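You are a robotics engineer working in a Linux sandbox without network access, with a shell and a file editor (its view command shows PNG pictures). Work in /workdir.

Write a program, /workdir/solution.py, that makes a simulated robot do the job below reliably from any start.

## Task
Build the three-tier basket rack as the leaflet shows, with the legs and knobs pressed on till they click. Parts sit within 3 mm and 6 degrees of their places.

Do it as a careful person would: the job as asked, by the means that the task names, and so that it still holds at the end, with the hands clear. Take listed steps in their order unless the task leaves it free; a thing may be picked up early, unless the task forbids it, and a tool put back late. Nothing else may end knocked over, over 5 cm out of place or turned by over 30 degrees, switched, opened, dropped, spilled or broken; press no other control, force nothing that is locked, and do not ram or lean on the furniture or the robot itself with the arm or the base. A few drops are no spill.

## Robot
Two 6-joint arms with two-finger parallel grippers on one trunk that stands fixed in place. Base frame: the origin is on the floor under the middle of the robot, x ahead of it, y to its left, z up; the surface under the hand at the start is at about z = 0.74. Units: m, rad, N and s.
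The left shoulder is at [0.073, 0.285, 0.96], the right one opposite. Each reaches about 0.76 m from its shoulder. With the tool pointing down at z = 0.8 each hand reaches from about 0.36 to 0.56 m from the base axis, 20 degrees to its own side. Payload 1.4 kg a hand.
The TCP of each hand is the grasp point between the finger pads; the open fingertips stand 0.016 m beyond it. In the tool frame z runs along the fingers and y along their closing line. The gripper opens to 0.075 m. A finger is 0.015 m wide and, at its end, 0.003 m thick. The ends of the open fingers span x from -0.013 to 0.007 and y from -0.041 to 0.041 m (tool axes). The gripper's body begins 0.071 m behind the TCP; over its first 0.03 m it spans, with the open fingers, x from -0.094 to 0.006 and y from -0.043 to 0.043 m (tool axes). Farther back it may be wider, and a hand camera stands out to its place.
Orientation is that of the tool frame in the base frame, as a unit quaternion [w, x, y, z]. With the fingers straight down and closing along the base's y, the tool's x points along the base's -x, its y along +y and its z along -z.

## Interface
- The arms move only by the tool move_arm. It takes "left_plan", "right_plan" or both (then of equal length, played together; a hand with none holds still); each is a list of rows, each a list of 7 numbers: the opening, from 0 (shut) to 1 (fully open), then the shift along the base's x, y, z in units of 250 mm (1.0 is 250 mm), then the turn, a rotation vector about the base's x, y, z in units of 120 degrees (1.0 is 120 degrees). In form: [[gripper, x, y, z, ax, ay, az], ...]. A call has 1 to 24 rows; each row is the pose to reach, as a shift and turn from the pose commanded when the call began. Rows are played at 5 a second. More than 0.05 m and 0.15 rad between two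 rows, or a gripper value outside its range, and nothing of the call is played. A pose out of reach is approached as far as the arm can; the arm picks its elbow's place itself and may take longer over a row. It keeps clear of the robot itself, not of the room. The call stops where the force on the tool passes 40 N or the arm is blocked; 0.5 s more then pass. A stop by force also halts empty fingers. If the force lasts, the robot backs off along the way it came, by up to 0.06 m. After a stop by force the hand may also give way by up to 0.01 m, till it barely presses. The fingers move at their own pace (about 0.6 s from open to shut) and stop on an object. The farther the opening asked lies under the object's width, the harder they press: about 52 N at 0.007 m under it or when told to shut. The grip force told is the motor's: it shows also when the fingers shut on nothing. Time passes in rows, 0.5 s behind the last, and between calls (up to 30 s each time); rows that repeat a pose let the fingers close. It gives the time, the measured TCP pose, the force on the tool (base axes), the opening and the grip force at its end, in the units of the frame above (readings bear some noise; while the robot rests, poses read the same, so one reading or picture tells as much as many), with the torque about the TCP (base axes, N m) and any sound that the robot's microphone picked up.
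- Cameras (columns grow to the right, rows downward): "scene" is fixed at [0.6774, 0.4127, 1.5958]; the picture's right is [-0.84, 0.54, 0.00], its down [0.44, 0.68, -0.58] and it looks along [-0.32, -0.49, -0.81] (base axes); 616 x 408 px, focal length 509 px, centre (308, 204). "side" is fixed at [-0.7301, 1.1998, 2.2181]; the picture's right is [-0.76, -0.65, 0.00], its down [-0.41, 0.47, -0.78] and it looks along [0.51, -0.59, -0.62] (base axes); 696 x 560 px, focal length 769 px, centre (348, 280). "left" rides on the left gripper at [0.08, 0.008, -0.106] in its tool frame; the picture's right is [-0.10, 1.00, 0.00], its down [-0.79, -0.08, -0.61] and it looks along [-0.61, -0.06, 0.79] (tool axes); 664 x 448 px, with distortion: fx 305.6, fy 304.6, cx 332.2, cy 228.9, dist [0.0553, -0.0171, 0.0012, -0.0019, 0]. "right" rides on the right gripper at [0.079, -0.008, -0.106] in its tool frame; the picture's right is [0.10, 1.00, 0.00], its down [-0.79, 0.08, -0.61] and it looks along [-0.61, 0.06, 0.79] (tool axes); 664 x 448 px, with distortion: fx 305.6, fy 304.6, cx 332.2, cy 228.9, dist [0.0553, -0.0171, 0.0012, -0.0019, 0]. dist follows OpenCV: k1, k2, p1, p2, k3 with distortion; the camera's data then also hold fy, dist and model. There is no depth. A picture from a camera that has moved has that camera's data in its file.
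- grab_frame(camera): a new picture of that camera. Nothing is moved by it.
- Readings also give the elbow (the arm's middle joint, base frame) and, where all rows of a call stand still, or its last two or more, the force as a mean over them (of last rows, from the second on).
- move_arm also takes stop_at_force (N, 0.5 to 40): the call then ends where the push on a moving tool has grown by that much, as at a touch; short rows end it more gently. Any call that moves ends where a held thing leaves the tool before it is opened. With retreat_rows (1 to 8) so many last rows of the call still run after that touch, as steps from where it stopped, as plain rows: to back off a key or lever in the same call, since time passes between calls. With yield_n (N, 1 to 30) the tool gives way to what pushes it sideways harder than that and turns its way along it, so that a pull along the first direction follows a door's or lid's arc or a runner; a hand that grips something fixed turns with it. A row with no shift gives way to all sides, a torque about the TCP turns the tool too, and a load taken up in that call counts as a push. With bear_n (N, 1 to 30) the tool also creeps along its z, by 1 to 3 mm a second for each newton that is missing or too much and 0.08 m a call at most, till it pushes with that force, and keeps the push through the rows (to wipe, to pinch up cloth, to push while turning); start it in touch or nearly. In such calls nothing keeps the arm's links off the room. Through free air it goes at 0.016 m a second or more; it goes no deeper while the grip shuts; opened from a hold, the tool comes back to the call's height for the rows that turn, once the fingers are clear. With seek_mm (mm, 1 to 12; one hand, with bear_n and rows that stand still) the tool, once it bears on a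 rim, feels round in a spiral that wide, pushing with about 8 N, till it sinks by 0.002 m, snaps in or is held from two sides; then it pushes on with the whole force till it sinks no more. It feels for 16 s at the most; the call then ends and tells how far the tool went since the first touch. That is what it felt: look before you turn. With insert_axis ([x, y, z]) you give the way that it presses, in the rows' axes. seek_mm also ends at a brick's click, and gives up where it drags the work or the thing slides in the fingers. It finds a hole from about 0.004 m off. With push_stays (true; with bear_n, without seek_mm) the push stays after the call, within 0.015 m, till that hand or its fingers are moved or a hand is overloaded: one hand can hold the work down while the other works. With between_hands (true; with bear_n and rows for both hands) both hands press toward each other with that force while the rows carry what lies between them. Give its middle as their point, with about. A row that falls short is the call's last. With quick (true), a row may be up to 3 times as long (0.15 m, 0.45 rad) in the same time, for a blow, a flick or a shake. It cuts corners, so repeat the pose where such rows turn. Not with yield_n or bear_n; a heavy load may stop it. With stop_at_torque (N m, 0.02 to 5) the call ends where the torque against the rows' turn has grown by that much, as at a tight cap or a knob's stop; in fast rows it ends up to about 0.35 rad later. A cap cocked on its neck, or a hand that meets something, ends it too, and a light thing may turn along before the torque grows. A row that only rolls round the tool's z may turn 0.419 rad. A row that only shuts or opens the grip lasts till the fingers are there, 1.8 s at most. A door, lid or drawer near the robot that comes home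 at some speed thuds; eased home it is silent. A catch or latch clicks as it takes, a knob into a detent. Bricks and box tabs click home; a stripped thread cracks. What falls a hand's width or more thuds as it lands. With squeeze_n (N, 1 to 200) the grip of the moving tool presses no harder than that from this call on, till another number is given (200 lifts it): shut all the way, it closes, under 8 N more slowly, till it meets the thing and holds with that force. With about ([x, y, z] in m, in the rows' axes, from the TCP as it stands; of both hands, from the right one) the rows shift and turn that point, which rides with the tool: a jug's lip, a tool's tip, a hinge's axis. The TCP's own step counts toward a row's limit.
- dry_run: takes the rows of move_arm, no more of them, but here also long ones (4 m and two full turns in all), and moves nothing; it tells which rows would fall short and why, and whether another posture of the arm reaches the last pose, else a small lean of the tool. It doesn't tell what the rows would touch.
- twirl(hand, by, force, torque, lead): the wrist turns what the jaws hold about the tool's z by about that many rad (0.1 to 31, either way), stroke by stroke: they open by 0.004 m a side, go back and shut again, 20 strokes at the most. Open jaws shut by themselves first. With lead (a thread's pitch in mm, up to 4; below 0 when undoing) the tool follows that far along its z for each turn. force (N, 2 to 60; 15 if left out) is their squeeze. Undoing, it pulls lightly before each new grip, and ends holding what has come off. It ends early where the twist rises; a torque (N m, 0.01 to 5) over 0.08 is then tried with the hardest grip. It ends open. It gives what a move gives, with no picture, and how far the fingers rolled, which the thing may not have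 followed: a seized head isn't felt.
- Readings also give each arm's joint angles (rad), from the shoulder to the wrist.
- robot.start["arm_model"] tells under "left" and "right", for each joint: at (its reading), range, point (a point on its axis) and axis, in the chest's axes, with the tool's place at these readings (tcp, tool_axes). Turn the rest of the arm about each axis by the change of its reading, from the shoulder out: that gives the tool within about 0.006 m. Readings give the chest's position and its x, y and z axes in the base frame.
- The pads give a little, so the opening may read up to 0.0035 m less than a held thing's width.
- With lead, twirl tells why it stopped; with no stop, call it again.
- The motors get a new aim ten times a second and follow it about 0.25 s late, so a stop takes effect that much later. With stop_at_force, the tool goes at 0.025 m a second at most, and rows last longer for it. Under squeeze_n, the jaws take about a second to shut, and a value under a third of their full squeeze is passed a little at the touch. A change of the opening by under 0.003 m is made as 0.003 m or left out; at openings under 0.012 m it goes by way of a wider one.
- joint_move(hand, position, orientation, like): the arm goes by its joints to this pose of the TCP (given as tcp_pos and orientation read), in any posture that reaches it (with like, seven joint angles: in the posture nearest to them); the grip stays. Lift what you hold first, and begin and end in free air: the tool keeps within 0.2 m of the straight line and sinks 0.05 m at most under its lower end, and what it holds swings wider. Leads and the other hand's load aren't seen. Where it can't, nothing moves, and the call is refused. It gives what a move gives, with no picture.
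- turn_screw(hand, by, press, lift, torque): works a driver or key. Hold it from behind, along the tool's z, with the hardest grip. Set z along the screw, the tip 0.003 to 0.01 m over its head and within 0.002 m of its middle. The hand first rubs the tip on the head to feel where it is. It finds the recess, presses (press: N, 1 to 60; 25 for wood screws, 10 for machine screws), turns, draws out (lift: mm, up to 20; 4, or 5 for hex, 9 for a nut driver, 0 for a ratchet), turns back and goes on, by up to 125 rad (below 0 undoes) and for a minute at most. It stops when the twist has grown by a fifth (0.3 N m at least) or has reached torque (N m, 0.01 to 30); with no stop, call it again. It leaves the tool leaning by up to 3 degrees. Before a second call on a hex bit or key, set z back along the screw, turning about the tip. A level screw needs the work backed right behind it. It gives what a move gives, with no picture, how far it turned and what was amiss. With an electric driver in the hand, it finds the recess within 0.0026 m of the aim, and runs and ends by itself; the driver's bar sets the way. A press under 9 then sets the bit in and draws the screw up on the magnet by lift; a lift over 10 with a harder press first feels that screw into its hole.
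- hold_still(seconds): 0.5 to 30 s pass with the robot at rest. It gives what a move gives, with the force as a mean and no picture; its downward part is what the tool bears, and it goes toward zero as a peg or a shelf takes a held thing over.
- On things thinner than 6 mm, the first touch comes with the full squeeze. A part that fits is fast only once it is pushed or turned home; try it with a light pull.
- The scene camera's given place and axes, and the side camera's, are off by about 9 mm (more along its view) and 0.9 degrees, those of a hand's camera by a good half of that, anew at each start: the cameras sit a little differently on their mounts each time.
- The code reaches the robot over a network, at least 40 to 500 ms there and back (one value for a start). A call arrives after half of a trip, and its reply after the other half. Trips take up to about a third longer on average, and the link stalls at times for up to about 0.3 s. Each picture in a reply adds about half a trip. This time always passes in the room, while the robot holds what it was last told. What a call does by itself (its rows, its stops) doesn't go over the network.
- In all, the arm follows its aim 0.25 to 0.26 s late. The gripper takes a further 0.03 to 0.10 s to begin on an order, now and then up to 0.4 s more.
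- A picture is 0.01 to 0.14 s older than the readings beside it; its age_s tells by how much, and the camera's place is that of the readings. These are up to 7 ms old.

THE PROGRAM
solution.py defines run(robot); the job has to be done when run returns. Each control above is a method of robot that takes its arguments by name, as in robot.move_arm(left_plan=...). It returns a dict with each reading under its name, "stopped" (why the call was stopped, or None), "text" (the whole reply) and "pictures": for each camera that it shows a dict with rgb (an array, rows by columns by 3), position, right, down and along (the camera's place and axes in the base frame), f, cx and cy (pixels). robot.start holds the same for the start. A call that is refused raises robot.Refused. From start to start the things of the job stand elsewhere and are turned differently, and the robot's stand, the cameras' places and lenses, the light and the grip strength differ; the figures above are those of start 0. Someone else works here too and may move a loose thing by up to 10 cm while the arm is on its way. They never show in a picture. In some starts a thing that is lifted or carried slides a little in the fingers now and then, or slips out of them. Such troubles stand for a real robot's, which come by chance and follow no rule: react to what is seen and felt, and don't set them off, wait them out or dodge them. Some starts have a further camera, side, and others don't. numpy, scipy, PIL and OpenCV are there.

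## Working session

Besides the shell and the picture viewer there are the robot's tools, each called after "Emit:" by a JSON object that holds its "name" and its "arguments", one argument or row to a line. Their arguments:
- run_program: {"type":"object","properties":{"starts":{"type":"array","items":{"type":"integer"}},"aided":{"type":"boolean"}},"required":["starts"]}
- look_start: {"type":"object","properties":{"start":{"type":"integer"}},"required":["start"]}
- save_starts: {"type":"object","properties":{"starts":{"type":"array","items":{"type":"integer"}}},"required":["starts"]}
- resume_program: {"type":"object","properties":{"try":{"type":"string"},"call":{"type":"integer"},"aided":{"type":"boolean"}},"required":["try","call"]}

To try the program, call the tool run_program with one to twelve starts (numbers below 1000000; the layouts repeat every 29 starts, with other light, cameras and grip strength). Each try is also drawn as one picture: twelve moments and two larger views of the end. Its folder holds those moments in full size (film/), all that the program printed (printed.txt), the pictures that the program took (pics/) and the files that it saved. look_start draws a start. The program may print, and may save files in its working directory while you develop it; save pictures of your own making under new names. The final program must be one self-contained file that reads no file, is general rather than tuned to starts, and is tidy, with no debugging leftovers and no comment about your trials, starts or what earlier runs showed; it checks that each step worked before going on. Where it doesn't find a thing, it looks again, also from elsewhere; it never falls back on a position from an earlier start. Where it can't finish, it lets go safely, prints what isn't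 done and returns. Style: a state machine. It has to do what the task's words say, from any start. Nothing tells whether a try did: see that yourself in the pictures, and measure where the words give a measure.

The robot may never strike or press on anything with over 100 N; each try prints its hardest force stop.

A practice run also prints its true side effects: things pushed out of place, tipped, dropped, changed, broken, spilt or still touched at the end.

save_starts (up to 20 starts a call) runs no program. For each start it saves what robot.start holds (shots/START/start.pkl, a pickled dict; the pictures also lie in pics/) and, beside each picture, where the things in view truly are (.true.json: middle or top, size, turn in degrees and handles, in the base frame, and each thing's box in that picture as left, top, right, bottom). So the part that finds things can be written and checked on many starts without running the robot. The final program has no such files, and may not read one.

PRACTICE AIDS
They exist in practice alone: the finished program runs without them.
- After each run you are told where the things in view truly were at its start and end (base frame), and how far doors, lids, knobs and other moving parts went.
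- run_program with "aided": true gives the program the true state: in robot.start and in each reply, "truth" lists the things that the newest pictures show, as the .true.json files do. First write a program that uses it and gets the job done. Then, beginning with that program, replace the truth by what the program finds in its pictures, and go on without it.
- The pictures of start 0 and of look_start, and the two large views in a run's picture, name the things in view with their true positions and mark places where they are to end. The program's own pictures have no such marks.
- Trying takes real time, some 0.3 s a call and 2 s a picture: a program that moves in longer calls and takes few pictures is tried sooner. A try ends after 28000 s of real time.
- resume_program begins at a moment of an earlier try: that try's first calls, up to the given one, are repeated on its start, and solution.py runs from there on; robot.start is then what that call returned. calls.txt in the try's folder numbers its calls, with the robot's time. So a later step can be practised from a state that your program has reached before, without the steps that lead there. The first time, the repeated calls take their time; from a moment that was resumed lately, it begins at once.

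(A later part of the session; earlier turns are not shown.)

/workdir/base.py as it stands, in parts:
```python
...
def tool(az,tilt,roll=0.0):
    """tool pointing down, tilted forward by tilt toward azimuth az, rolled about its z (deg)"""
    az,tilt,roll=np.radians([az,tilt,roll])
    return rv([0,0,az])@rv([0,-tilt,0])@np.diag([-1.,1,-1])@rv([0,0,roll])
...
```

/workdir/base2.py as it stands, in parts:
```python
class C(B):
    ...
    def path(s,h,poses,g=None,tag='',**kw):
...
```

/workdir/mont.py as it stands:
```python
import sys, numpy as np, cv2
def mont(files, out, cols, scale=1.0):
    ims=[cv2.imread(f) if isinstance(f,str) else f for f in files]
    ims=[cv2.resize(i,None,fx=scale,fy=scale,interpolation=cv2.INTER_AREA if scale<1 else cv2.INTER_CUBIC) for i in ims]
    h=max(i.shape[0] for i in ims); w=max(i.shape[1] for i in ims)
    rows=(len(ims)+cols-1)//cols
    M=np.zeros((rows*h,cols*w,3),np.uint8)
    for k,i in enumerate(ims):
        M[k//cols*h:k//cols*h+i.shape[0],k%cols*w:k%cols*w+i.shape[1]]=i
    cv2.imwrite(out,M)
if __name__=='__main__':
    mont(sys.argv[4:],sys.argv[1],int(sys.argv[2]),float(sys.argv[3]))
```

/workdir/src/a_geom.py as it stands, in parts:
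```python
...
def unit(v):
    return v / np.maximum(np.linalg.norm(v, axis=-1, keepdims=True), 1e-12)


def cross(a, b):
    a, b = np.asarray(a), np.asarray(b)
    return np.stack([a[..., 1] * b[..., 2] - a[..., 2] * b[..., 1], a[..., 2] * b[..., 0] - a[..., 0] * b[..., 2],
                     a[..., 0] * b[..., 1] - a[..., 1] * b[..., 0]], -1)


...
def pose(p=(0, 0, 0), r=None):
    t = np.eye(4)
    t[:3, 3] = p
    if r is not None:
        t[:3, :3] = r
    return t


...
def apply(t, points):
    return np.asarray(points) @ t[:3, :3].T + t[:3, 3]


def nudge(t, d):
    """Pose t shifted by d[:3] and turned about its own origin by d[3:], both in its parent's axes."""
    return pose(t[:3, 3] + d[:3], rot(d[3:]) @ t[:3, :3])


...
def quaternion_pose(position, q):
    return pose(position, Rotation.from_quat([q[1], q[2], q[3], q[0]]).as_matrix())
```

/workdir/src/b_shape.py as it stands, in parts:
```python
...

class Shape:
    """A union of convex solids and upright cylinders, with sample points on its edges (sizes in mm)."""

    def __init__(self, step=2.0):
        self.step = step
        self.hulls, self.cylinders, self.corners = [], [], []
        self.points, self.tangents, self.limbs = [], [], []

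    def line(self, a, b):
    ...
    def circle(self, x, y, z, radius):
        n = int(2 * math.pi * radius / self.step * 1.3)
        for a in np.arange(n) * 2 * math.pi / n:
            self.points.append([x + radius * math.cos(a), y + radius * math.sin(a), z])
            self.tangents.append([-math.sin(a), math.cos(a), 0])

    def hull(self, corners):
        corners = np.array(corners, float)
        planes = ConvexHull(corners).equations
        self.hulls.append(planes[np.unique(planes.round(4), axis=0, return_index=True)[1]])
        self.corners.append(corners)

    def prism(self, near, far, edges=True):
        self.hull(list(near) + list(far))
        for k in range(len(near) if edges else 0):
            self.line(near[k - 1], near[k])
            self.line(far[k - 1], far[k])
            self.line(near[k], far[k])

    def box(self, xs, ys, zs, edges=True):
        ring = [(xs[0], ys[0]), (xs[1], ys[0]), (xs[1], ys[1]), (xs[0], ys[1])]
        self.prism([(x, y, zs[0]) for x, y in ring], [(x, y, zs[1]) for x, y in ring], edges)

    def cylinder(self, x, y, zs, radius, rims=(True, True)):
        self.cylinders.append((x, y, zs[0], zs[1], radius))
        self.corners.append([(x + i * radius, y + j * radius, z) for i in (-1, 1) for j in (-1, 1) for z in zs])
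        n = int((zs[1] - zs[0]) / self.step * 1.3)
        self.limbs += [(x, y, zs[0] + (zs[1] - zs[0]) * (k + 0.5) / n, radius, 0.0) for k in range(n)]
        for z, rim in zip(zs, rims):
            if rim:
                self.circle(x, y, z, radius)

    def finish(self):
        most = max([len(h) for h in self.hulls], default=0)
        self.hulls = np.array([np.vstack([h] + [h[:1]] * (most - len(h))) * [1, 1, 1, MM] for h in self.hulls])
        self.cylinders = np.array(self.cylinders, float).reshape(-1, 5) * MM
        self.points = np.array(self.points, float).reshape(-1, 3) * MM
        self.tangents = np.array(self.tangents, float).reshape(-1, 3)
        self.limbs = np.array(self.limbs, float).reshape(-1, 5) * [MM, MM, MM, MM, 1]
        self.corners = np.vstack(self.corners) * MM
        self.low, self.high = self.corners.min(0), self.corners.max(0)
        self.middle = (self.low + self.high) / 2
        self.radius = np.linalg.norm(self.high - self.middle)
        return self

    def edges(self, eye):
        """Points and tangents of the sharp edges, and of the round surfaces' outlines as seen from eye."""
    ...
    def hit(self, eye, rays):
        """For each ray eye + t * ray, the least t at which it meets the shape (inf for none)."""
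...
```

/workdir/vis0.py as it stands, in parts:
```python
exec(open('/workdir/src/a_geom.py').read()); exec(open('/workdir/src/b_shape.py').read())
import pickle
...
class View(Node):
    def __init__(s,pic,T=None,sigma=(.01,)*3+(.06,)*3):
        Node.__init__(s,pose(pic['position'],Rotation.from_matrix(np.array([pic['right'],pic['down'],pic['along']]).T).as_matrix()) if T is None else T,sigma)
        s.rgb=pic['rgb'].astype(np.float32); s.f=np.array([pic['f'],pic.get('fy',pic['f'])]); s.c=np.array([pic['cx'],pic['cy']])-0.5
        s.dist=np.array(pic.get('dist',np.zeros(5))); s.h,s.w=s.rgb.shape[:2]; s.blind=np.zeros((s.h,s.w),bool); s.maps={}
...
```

View /workdir/tmp/a.png

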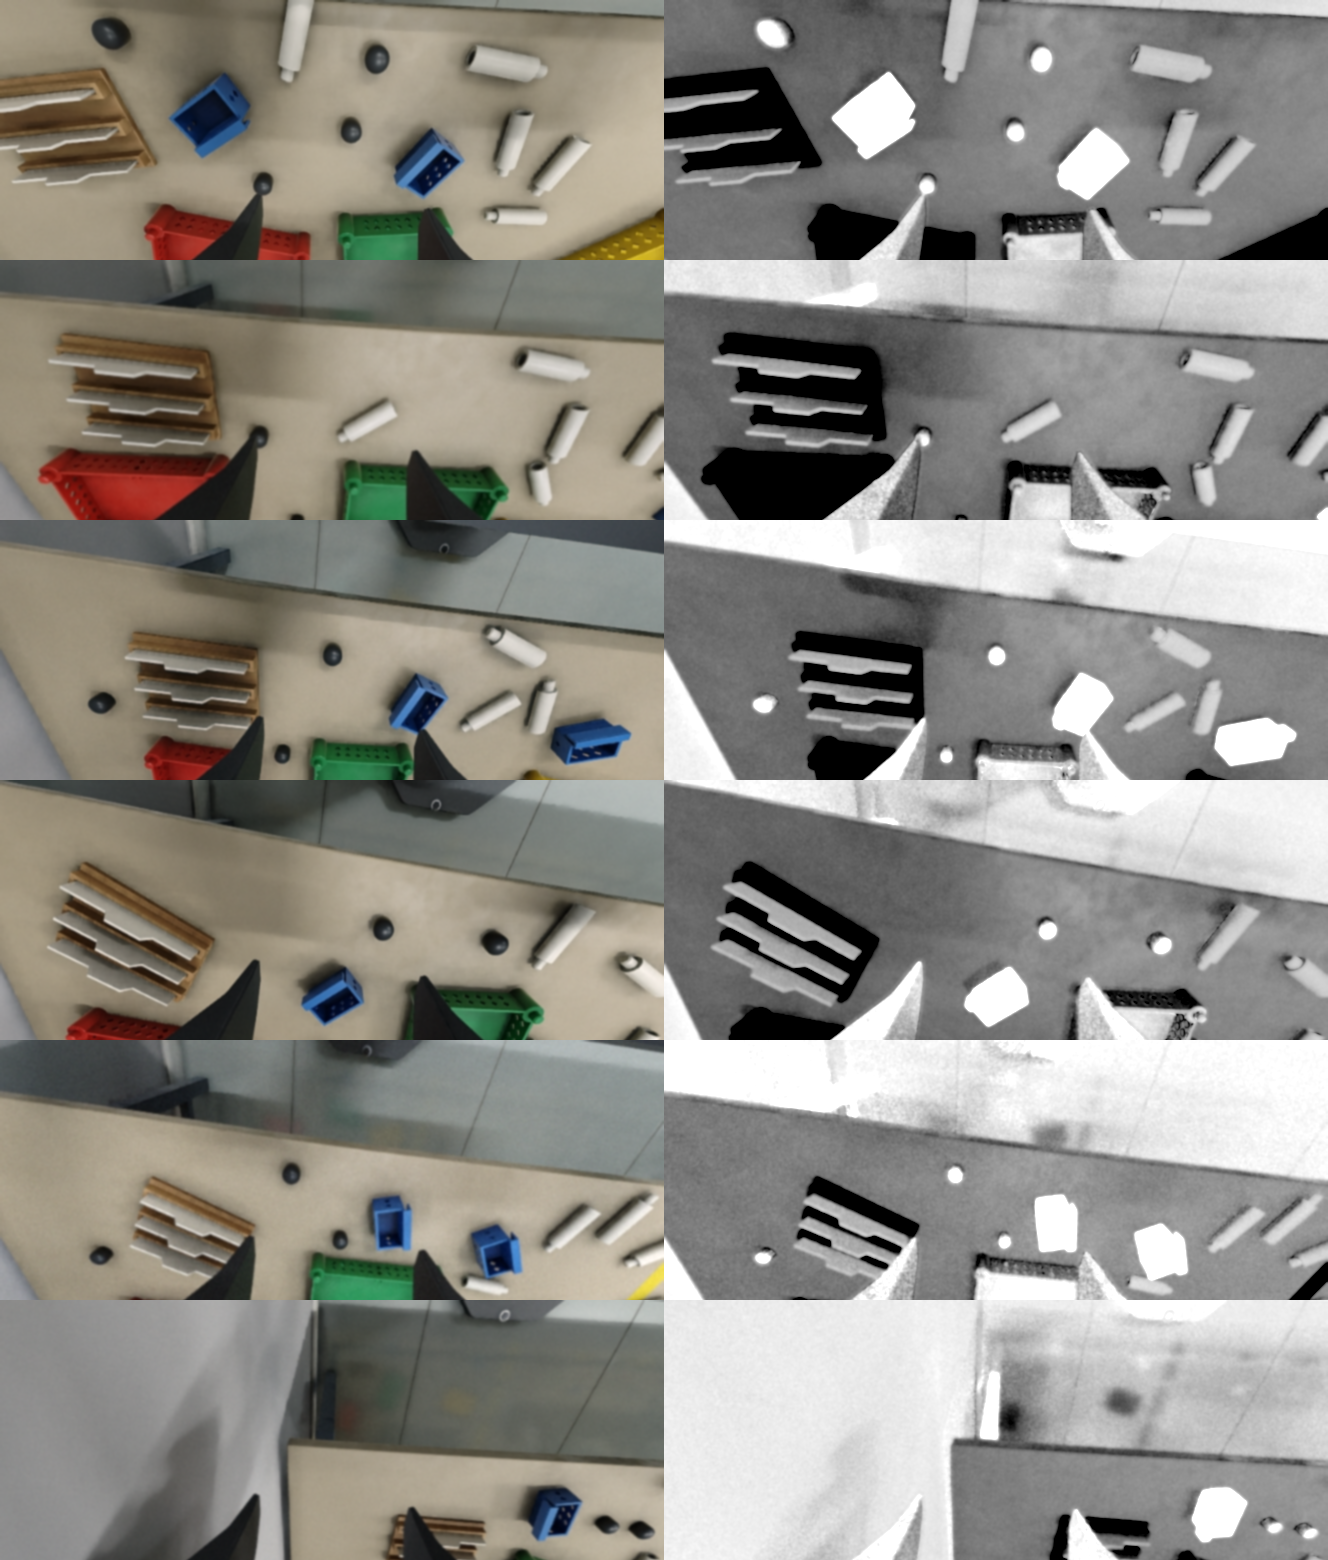

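```bash
cd /workdir; python3 - <<'E'
s=open('src/b_shape.py').read()
s=s.replace("self.hulls, self.cylinders, self.corners = [], [], []","self.hulls, self.cylinders, self.pieces = [], [], []")
s=s.replace("        self.corners.append(corners)\n","        self.pieces.append(corners * MM)\n")
s=s.replace("""        self.corners.append([(x + i * radius, y + j * radius, z) for i in (-1, 1) for j in (-1, 1) for z in zs])
""","""        self.pieces.append(np.vstack([ring(x, y, z, radius) for z in zs]) * MM)
""")
s=s.replace("np.vstack(self.corners) * MM","np.vstack(self.pieces)")
s=s.replace("""        ring = [(xs[0], ys[0]), (xs[1], ys[0]), (xs[1], ys[1]), (xs[0], ys[1])]
        self.prism([(x, y, zs[0]) for x, y in ring], [(x, y, zs[1]) for x, y in ring], edges)
""","""        plan = [(xs[0], ys[0]), (xs[1], ys[0]), (xs[1], ys[1]), (xs[0], ys[1])]
        self.prism([(x, y, zs[0]) for x, y in plan], [(x, y, zs[1]) for x, y in plan], edges)
""")
s=s.replace("""    def finish(self):""","""    def lathe(self, profile):
        \"\"\"A convex solid turned about z from (radius, z) pairs.\"\"\"
        self.hull(np.vstack([ring(0, 0, z, radius) for radius, z in profile]))
        for (r0, z0), (r1, z1) in zip(profile, profile[1:]):
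            n = max(1, round(math.hypot(r1 - r0, z1 - z0) / self.step * 1.3))
            self.limbs += [(0, 0, z0 + (z1 - z0) * f, r0 + (r1 - r0) * f, (r1 - r0) / (z1 - z0))
                           for f in (np.arange(n) + 0.5) / n]

    def finish(self):""")
s=s.replace("""class Shape:""","""def ring(x, y, z, radius, count=16):
    a = np.arange(count) * 2 * math.pi / count
    return np.stack([x + radius * np.cos(a), y + radius * np.sin(a), np.full(count, float(z))], 1)


class Shape:""")
open('src/b_shape.py','w').write(s)
E
cat > src/d_vision.py <<'E'


# ---------------------------------------------------------------- vision

class Node:
    """A pose, given in its parent's axes or, without a parent, in the base frame."""

    def __init__(self, place, parent=None):
        self.place, self.parent = place, parent

    def world(self):
        return self.place if self.parent is None else self.parent.world() @ self.place

    def chain(self):
        return [self] + (self.parent.chain() if self.parent else [])

    def attach(self, parent):
        world = self.world()
        self.place, self.parent = world if parent is None else inv(parent.world()) @ world, parent


class Body(Node):
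    """A shape of one colour at a pose."""

    def __init__(self, shape, colour, place, parent=None):
        super().__init__(place, parent)
        self.shape, self.colour = shape, colour


def sample(image, pixels):
    pixels = pixels.astype(np.float32)
    return cv2.remap(image, pixels[..., 0], pixels[..., 1], cv2.INTER_LINEAR, borderMode=cv2.BORDER_REPLICATE)


def disc(radius):
    return cv2.getStructuringElement(cv2.MORPH_ELLIPSE, (2 * radius + 1, 2 * radius + 1))


def camera_pose(picture):
    axes = np.array([picture["right"], picture["down"], picture["along"]]).T
    return pose(picture["position"], Rotation.from_matrix(axes).as_matrix())


class View(Node):
    """One picture with its camera's pose and lens."""

    def __init__(self, picture, place, parent=None):
        super().__init__(place, parent)
        self.rgb = np.asarray(picture["rgb"], np.float32)
        self.height, self.width = self.rgb.shape[:2]
        self.focus = np.array([picture["f"], picture.get("fy", picture["f"])])
        self.centre = np.array([picture["cx"], picture["cy"]]) - 0.5
        self.lens = np.array(picture.get("dist", np.zeros(5)))
        self.open = np.ones((self.height, self.width), np.float32)
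        self.table = np.array([150.0, 147.0, 128.0], np.float32)
        self.maps = {}

    def project(self, points):
        """Pixels of points given in the camera's axes."""
        z = np.maximum(points[..., 2], 1e-3)
        x, y = np.clip(points[..., 0] / z, -1.6, 1.6), np.clip(points[..., 1] / z, -1.6, 1.6)
        k1, k2, p1, p2, _ = self.lens
        r2 = x * x + y * y
        k = 1 + k1 * r2 + k2 * r2 * r2
        return np.stack([x * k + 2 * p1 * x * y + p2 * (r2 + 2 * x * x),
                         y * k + p1 * (r2 + 2 * y * y) + 2 * p2 * x * y], -1) * self.focus + self.centre

    def ray(self, pixel):
        """The direction, in the base frame, in which a pixel looks."""
        d = np.append((pixel - self.centre) / self.focus, 1.0)
        for _ in range(4):
            d[:2] += (pixel - self.project(d)) / self.focus
        return self.world()[:3, :3] @ d

    def shown(self, points):
        """Pixels of points given in the camera's axes, and which of them lie in the free part of the picture."""
        pixels = self.project(points)
        ok = (points[..., 2] > 0.015) & (pixels > 3).all(-1) & (pixels < [self.width - 4, self.height - 4]).all(-1)
        at = pixels[ok].round().astype(int)
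        ok[ok] = self.open[at[:, 1], at[:, 0]] > 0
        return pixels, ok

    def silhouette(self, shape, place, scale=1.0, origin=(0, 0), size=None):
        """The mask that a shape at a pose in the base frame covers, in a scaled window of the picture."""
        mask = np.zeros(size or (self.height, self.width), np.uint8)
        points = apply(inv(self.world()) @ place, shape.corners)
        pixels = ((self.project(points) - origin + 0.5) * scale - 0.5) * 16
        start = 0
        for piece in shape.pieces:
            part = slice(start, start + len(piece))
            start += len(piece)
            if points[part, 2].max() > 0.015:
                cv2.fillConvexPoly(mask, cv2.convexHull(pixels[part].astype(np.int32)), 1, cv2.LINE_8, 4)
        return mask

    def cover(self, bodies, margin):
        """Leave out what these bodies hide."""
        for body in bodies:
            self.open[cv2.dilate(self.silhouette(body.shape, body.world()), disc(margin)) > 0] = 0

    def table_colour(self):
        """The most common colour where the bench should be, or None if too little of it shows."""
        x, y = np.meshgrid(np.arange(0.26, 0.62, 0.005), np.arange(-0.5, 0.4, 0.005))
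        grid = np.stack([x.ravel(), y.ravel(), np.full(x.size, TABLE)], 1)
        pixels, ok = self.shown(apply(inv(self.world()), grid))
        if ok.sum() < 800:
            return None
        colours = np.log(sample(cv2.GaussianBlur(self.rgb, (0, 0), 1), pixels[ok][None])[0] + 3)
        hues = colours - colours.mean(1, keepdims=True)
        hue = np.array([0.05, 0.04, -0.09])
        for limit in (0.15, 0.08, 0.04, 0.03):
            near = np.linalg.norm(hues - hue, axis=1) < limit
            if near.sum() < 300:
                return None
            hue = np.median(hues[near], 0)
        return np.exp(np.median(colours[near], 0)) - 3

    def channels(self):
        """Light, blueness and redness, all 0 for the bench's colour, and the first two for the bench nearby."""
        if "channels" not in self.maps:
            r, g, b = cv2.split(np.log(cv2.GaussianBlur(self.rgb, (0, 0), 0.8) / self.table + 0.06) - 0.058)
            light, blue, red = (r + g + b) / 3, b - (r + g) / 2, r - g
            small = [cv2.resize(c, None, fx=0.25, fy=0.25, interpolation=cv2.INTER_AREA)
                     for c in (light, blue, red, self.open)]
            local = [np.zeros_like(small[0])] * 2
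            for limit in (0.045, 0.03, 0.022):
                bench = ((np.abs(small[1] - local[1]) < limit) & (np.abs(small[2]) < 0.04) & (small[3] > 0.9)
                         & (np.abs(small[0] - local[0]) < 8 * limit)).astype(np.float32)
                weight = cv2.GaussianBlur(bench, (0, 0), 6) + 0.02
                local = [cv2.GaussianBlur(c * bench, (0, 0), 6) / weight for c in small[:2]]
            self.maps["channels"] = [light, blue, red] + [cv2.resize(c, (self.width, self.height)) for c in local]
        return self.maps["channels"]

    def likeness(self, colour):
        """For each pixel, from -1 to 1, how much it looks like that colour; 0 where it is covered."""
        if colour not in self.maps:
            light, blue, red, local_light, local_blue = self.channels()
            tests = COLOURS[colour](light, blue, red, light - local_light, blue - local_blue)
            like = np.clip(np.minimum.reduce(tests), -1, 1)
            if colour in HOLED:
                _, labels, stats, _ = cv2.connectedComponentsWithStats((like < 0.3).astype(np.uint8), connectivity=4)
                like[(stats[:, 4] < 150)[labels]] = 1
            self.maps[colour] = like
        return self.maps[colour] * self.open

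    def outline(self, body, others, skip=1):
        """The body's visible edge points: in its own axes, as pixels, their outward normals, and which are outline."""
        relative = inv(self.world()) @ body.world()
        eye = inv(relative)[:3, 3]
        points, tangents = (a[::skip] for a in body.shape.edges(eye))
        ok = self.shown(apply(relative, points))[1]
        points, tangents = points[ok], tangents[ok]
        ok = body.shape.hit(eye, points - eye) > 1 - 0.0005 / np.linalg.norm(points - eye, axis=1)
        points, tangents = points[ok], tangents[ok]
        rays = points - eye
        aside = unit(cross(rays, tangents)) * (1.5 / self.focus[0] * np.linalg.norm(rays, axis=1))[:, None]
        free, free_back = np.isinf(body.shape.hit(eye, rays + aside)), np.isinf(body.shape.hit(eye, rays - aside))
        aside[free_back] *= -1
        ok = np.ones(len(points), bool)
        for other in others:
            if other is not body:
                into = inv(other.world()) @ body.world()
                for k in (-1.5, 1.5):
                    ok &= other.shape.hit(apply(into, eye), (rays + k * aside) @ into[:3, :3].T) > 1
        points, tangents, aside = points[ok], tangents[ok], aside[ok]
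        pixels = self.project(apply(relative, points))
        normals = unit(self.project(apply(relative, points + 1e-4 * tangents)) - pixels)[:, ::-1] * [-1, 1]
        normals *= np.sign((normals * (self.project(apply(relative, points + aside)) - pixels)).sum(1))[:, None]
        return points, pixels, normals, (free ^ free_back)[ok]

    def colour_edges(self, colour, pixels, normals, reach):
        """Along each normal: how far out the colour ends, and a weight."""
        steps = np.arange(-reach - 4.0, reach + 4.1)
        line = pixels[:, None] + normals[:, None] * steps[:, None]
        inside = (line > 0).all(-1) & (line < [self.width - 1, self.height - 1]).all(-1)
        total = np.cumsum(sample(self.likeness(colour), line) * inside, 1)
        score = np.minimum(total[:, 4:-4] - total[:, :-8], total[:, 4:-4] - total[:, 8:]) / 4
        steps = steps[4:-4] + 0.5
        best = (score - 0.3 * np.abs(steps) / reach).argmax(1)
        return steps[best], 1.0 * (score[np.arange(len(best)), best] > 0.3)

    def sharp_edges(self, pixels, normals, reach):
        """Along each normal: how far out the strongest nearby edge lies, and a weight."""
        steps = np.arange(-reach - 1, reach + 1.1, 0.5)
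        line = pixels[:, None] + normals[:, None] * steps[:, None]
        along = (normals[:, ::-1] * [-1, 1])[:, None]
        colours = sum(sample(self.rgb, line + k * along) for k in (-1, 0, 1)) / 3
        slope, steps = np.linalg.norm(colours[:, 2:] - colours[:, :-2], axis=2), steps[1:-1]
        peak = (slope[:, 1:-1] >= slope[:, 2:]) & (slope[:, 1:-1] > slope[:, :-2])
        best = (slope[:, 1:-1] * peak * np.exp(-0.5 * (steps[1:-1] / reach) ** 2)).argmax(1)
        rows = np.arange(len(best))
        before, top, after = (slope[rows, best + k] for k in range(3))
        shift = np.clip(0.25 * (before - after) / np.minimum(before - 2 * top + after, -1e-6), -0.5, 0.5)
        return steps[best + 1] + shift, np.clip(top / 30, 0, 1) * (peak[rows, best] & (top > 8))


class Match:
    """A body's edges in one view, and where the picture has them."""

    def __init__(self, view, body, others, coarse):
        self.view, self.body, self.coarse = view, body, coarse
        self.points, _, self.normals, self.outer = view.outline(body, others)
        if coarse:
            self.points, self.normals, self.outer = (a[self.outer] for a in (self.points, self.normals, self.outer))
        self.found = self.weights = None

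    def in_camera(self):
        return apply(inv(self.view.world()) @ self.body.world(), self.points)

    def search(self, reach):
        pixels = self.view.project(self.in_camera())
        if self.coarse:
            offsets, weights = self.view.colour_edges(self.body.colour, pixels, self.normals, reach)
        else:
            offsets, weights = self.view.sharp_edges(pixels, self.normals, reach)
        self.found, self.weights = pixels + self.normals * offsets[:, None], weights * np.where(self.outer, 1, 0.5)

    def errors(self):
        return ((self.found - self.view.project(self.in_camera())) * self.normals).sum(1)

    def slopes(self, free):
        """How each edge point moves along its normal with a nudge of each free node."""
        seen, world = self.in_camera(), apply(self.body.world(), self.points)
        pull = np.c_[self.normals, -(self.normals * seen[:, :2]).sum(1) / seen[:, 2]]
        pull = (pull * (self.view.focus[0] / seen[:, 2:])) @ self.view.world()[:3, :3].T
        slopes = np.zeros((len(seen), len(free), 6))
        for k, node in enumerate(free):
            sign = (node in self.body.chain()) - (node in self.view.chain())
            if sign:
                axes = node.parent.world()[:3, :3] if node.parent else np.eye(3)
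                slopes[:, k] = sign * np.c_[pull @ axes, cross(world - node.world()[:3, 3], pull) @ axes]
        return slopes.reshape(len(seen), -1)


class Fit:
    """Moves the free nodes ({node: six standard deviations}) till the bodies' edges lie on the pictures' edges."""

    def __init__(self, views, free, bodies, others=(), reach=8):
        self.free, self.priors = list(free), [node.place for node in free]
        self.stiffness = 1 / np.concatenate([np.asarray(free[node], float) for node in free]) ** 2
        self.information = np.diag(self.stiffness)
        stages = [(r, r) for r in (30, 20, 12, 7, 4) if r <= reach] + [(2.5, 2), (1.5, 1.5)]
        for stage in stages:
            self.matches = [Match(view, body, list(bodies) + list(others), stage[0] > 3)
                            for view in views for body in bodies]
            self.matches = [m for m in self.matches if len(m.points)]
            for r in stage:
                for match in self.matches:
                    match.search(r)
                for share in (0.8, 0.6, 0.5) if r > 3 else (0.5, 0.4, 0.3):
                    self.step(r * share, 1 / max(r / 2, 1) ** 2)

    def step(self, scale, trust):
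        self.information = np.diag(self.stiffness)
        push = -self.stiffness * np.concatenate([gap(n.place, p) for n, p in zip(self.free, self.priors)])
        for match in self.matches:
            errors, slopes = match.errors(), match.slopes(self.free)
            weights = trust * match.weights / (1 + (errors / scale) ** 2) ** 2
            self.information += slopes.T @ (slopes * weights[:, None])
            push += slopes.T @ (weights * errors)
        for node, d in zip(self.free, np.linalg.solve(self.information, push).reshape(-1, 6)):
            node.place = nudge(node.place, d)

    def undo(self):
        for node, prior in zip(self.free, self.priors):
            node.place = prior

    def support(self, body, inner=False):
        """How many of the body's outline (or inner edge) points show, and the share of them that lies on an edge."""
        hits = [((np.abs(m.errors()) < 0.9) & (m.weights > 0))[m.outer != inner]
                for m in self.matches if m.body is body]
        hits = np.concatenate(hits + [[]])
        return len(hits), float(hits.mean()) if len(hits) else 0.0

    def spread(self, node):
        """The covariance of a free node's pose."""
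        k = 6 * self.free.index(node)
        return np.linalg.inv(self.information)[k:k + 6, k:k + 6]
E
cat > src/c_parts.py <<'E'


# ---------------------------------------------------------------- the parts

TABLE = 0.74
HOLED = ("green", "yellow", "red", "blue")
COLOURS = {  # tests on light, blueness, redness, and on the first two against the bench nearby
    "green": lambda light, blue, red, lift, tint: [(-red - 0.16) / 0.1, (0.2 - blue - red * 0.2) / 0.1],
    "red": lambda light, blue, red, lift, tint: [(red - 0.45) / 0.15],
    "yellow": lambda light, blue, red, lift, tint: [(-blue - 0.5) / 0.2, (0.42 - red) / 0.08, (red + 0.1) / 0.08,
                                                    (-blue - 2.6 * red) / 0.1],
    "blue": lambda light, blue, red, lift, tint: [(blue - 0.45) / 0.15],
    "wood": lambda light, blue, red, lift, tint: [(-blue - 0.13) / 0.06, (red - 0.07) / 0.04, (0.5 - red) / 0.08,
                                                  (blue + 3.2 * red) / 0.08, (-blue - 0.6 * red) / 0.08],
    "black": lambda light, blue, red, lift, tint: [(-light - 0.5) / 0.2, (blue + 0.02) / 0.06, (0.5 - blue) / 0.1,
                                                   (0.2 - np.abs(red)) / 0.06],
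    "white": lambda light, blue, red, lift, tint: [(tint - 0.032) / 0.02 + lift / 0.16, (0.16 - blue) / 0.03,
                                                   (0.085 - np.abs(red)) / 0.03, (light + 0.55) / 0.15,
                                                   (tint + 0.04) / 0.03],
    "bench": lambda light, blue, red, lift, tint: [(0.04 - np.abs(tint)) / 0.015, (0.05 - np.abs(red)) / 0.02,
                                                   (light + 0.7) / 0.15],
}


def basket_shape(post=10.9, deck=41.5, stud=5.4, top=53.6, wx=94.55, wy=64.55, wall=3.1, rim=41.9, floor=5.9):
    s = Shape(2.5)
    for i in (-1, 1):
        for j in (-1, 1):
            s.cylinder(i * 90, j * 60, (0, deck), post)
            s.cylinder(i * 90, j * 60, (deck, top - 1.2), stud)
            s.cylinder(i * 90, j * 60, (top - 1.2, top), stud - 1.2, (False, True))
        s.box((-90, 90), (i * wy, i * (wy - wall)), (1.8, rim))
        s.box((i * wx, i * (wx - wall)), (-60, 60), (1.8, rim))
    s.box((wall - wx, wx - wall), (wall - wy, wy - wall), (1.8, floor))
    return s.finish()


def leg_shape(radius=10.0, body=60.0, stud=5.4, top=72.0, bevel=1.2):
    s = Shape(1.5)
    s.cylinder(0, 0, (0, body), radius)
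    s.cylinder(0, 0, (body, top - bevel), stud, (True, False))
    s.cylinder(0, 0, (top - bevel, top), stud - bevel, (False, True))
    return s.finish()


def knob_shape(radius=11.0, side=15.0, top=24.0, flat=1.0):
    s = Shape(1.0)
    dome = [(flat + (radius - flat) * math.cos(a), side + (top - side) * math.sin(a))
            for a in np.arange(0, 91, 15) * DEG]
    s.lathe([(radius, 0.0)] + dome)
    s.circle(0, 0, 0, radius)
    return s.finish()


def divider_shape(half=60.5, thick=1.5, top=34.0, tab=46.0, tab_foot=20.0, tab_top=15.0):
    s = Shape(2.0)
    s.box((-half, half), (-thick, thick), (0, top), edges=False)
    grip = [(-tab_foot, top), (tab_foot, top), (tab_top, tab), (-tab_top, tab)]
    s.prism(*[[(x, y, z) for x, z in grip] for y in (-thick, thick)], edges=False)
    side = [(half, 0), (half, top), (tab_foot, top), (tab_top, tab)]
    outline = side + [(-x, z) for x, z in side[::-1]]
    for k, (x, z) in enumerate(outline):
        for y in (-thick, thick):
            s.line((x, y, z), (outline[k - 1][0], y, outline[k - 1][1]))
        s.line((x, -thick, z), (x, thick, z))
    return s.finish()


def holder_shape(half=62.0, wide=52.0, base=8.0, pitch=36.0, slot=2.0, rail=7.0, top=20.0, length=62.0):
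    s = Shape(2.5)
    s.box((-half, half), (-wide, wide), (0, base))
    for y in (-pitch, 0, pitch):
        for i in (-1, 1):
            s.box((-length, length), (y + i * slot, y + i * rail), (base, top))
    return s.finish()


def cup_shape(half=29.0, deep=17.5, wall=2.5, rim=42.0, top=45.0, reach=25.5, lip=2.5, low=33.0, under=42.0):
    s = Shape(2.0)
    s.box((-half, half), (-deep, wall - deep), (0, rim), edges=False)
    s.box((-half, half), (deep - wall, deep), (0, top), edges=False)
    for i in (-1, 1):
        s.box((i * half, i * (half - wall)), (-deep, deep), (0, rim), edges=False)
    s.box((-half, half), (-deep, deep), (0, wall), edges=False)
    s.box((-half, half), (deep - wall, reach), (under, top), edges=False)
    s.box((-half, half), (reach - lip, reach), (low, top), edges=False)
    side = [(-deep, rim), (-deep, 0), (deep, 0), (deep, under), (reach - lip, under), (reach - lip, low), (reach, low),
            (reach, top), (deep - wall, top), (deep - wall, rim)]
    for k, (y, z) in enumerate(side):
        for x in (-half, half):
            s.line((x, y, z), (x, *side[k - 1]))
        s.line((-half, y, z), (half, y, z)) if k < 9 else None
    inner = half - wall
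    s.line((-inner, wall - deep, rim), (inner, wall - deep, rim))
    for x in (-inner, inner):
        s.line((x, wall - deep, rim), (x, deep - wall, rim))
    return s.finish()


# z, back, front, inner and outer face of a finger whose pad lies at y = 0 (tool axes, mm)
FINGER = np.array([(-62, -78.0, 7.7, 4.1, 26.2), (-50, -65.0, 7.56, 2.9, 21.28), (-40, -54.0, 7.45, 1.95, 17.18),
                   (-30, -43.25, 7.34, 1.0, 13.09), (-20, -32.65, 7.23, 0, 8.99), (-13, -28.15, 7.15, 0, 6.24),
                   (-5, -23.05, 7.07, 0, 4.84), (3, -17.75, 6.98, 0, 3.5), (10, -11.35, 6.9, 0, 2.31),
                   (13.6, -8.2, 6.75, 0, 1.7)])


def finger_shape(side):
    s = Shape(1.0)
    cuts = [[(x, side * y, z) for x, y in ((back, inner), (back, outer), (front, outer), (front, inner))]
            for z, back, front, inner, outer in FINGER]
    for k, (near, far) in enumerate(zip(cuts, cuts[1:])):
        s.prism(near, far, edges=False)
        if 0 < k < 8:
            s.line(near[2], far[2])
        if k > 3:
            s.line(near[0], far[0])
    s.line(cuts[-1][2], cuts[-1][3])
    return s.finish()


def palm_shape():
    s = Shape()
    for y in range(-60, 60, 15):
        s.box((-92, 9), (y, y + 15), (-100, -60), edges=False)
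    return s.finish()


FINGERS = {side: finger_shape(side) for side in (-1, 1)}
PALM = palm_shape()
E
cat > dv.py <<'E'
import pickle,glob,time,os,sys
for f in sorted(glob.glob('/workdir/src/[a-w]_*.py')): exec(compile(open(f).read(),f,'exec'))
np.set_printoptions(precision=2,suppress=True,linewidth=170)
sys.path.insert(0,'/workdir')
from mont import mont
S6=np.array([1e3]*3+[57.3]*3)
def draw(v,bodies,s=2,others=(),crop=None):
    im=cv2.resize(v.rgb[...,::-1].astype(np.uint8),None,fx=s,fy=s,interpolation=cv2.INTER_CUBIC); U=[]
    for b in bodies:
        P,u,n,o=v.outline(b,list(bodies)+list(others)); U.append(u)
        for p,k in zip(u,o): cv2.circle(im,(int(((p[0]+.5)*s-.5)*16),int(((p[1]+.5)*s-.5)*16)),11,(255,0,255) if k else (255,255,0),-1,cv2.LINE_AA,4)
    if crop:
        U=np.vstack(U); c=((U.min(0)+U.max(0))/2*s).astype(int) if len(U) else [crop,crop]
        x=int(np.clip(c[0]-crop//2,0,im.shape[1]-crop));y=int(np.clip(c[1]-crop//2,0,im.shape[0]-crop)); im=im[y:y+crop,x:x+crop]
    return im
def fingers(tool,w): return [Body(FINGERS[s],'black',pose((0,s*w/2,0)),tool) for s in(-1,1)]
E
cat > t12.py <<'E'
exec(open('dv.py').read())
mounts=pickle.load(open('mounts.pkl','rb')); E=[];ims=[]
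for s in range(29):
    st=pickle.load(open(f'shots/{s}/start.pkl','rb'))
    for h in ('left','right'):
        pic=st['pictures'][h]; tool=Node(quaternion_pose(st[h+'_tcp_pos'],st[h+'_orientation'])); v=View(pic,inv(tool.place)@camera_pose(pic),tool)
        c=v.table_colour()
        if c is not None: v.table=c
        F=fingers(tool,st[h+'_grip_width']); t=time.time()
        f=Fit([v],{v:[.0045]*3+[.006]*3},F,reach=30); M=mounts[2*s+(h=='right')].copy(); M[0,3]+=.00175
        e=gap(inv(v.place),inv(M))*S6; E.append(e)
        if np.abs(e).max()>.5 or c is None or min(f.support(b)[1] for b in F)<.8: print(s,h,c,e,[f.support(b) for b in F],round(time.time()-t,2))
        if h=='right' and s in(0,12,16):
            v.cover(F+[Body(PALM,None,np.eye(4),tool)],2)
            ims+=[draw(v,[],1)[:300]]+[np.dstack([(v.likeness(k)[:300]+1)*127 for k in ks]).astype(np.uint8) for ks in(('blue','green','red'),('white','yellow','wood'),('black','bench','black'))]
print(np.median(E,0),np.std(E,0))
mont(ims,'tmp/a.png',2,0.9)
E
python3 t12.py
```

```text
11 right [153.12 149.97 130.49] [ 0.39  0.08  0.06 -0.2  -0.6   0.4 ] [(100, 0.98), (100, 0.98)] 0.04
[ 0.01 -0.    0.03  0.   -0.01  0.  ] [0.11 0.06 0.1  0.1  0.18 0.11]
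```

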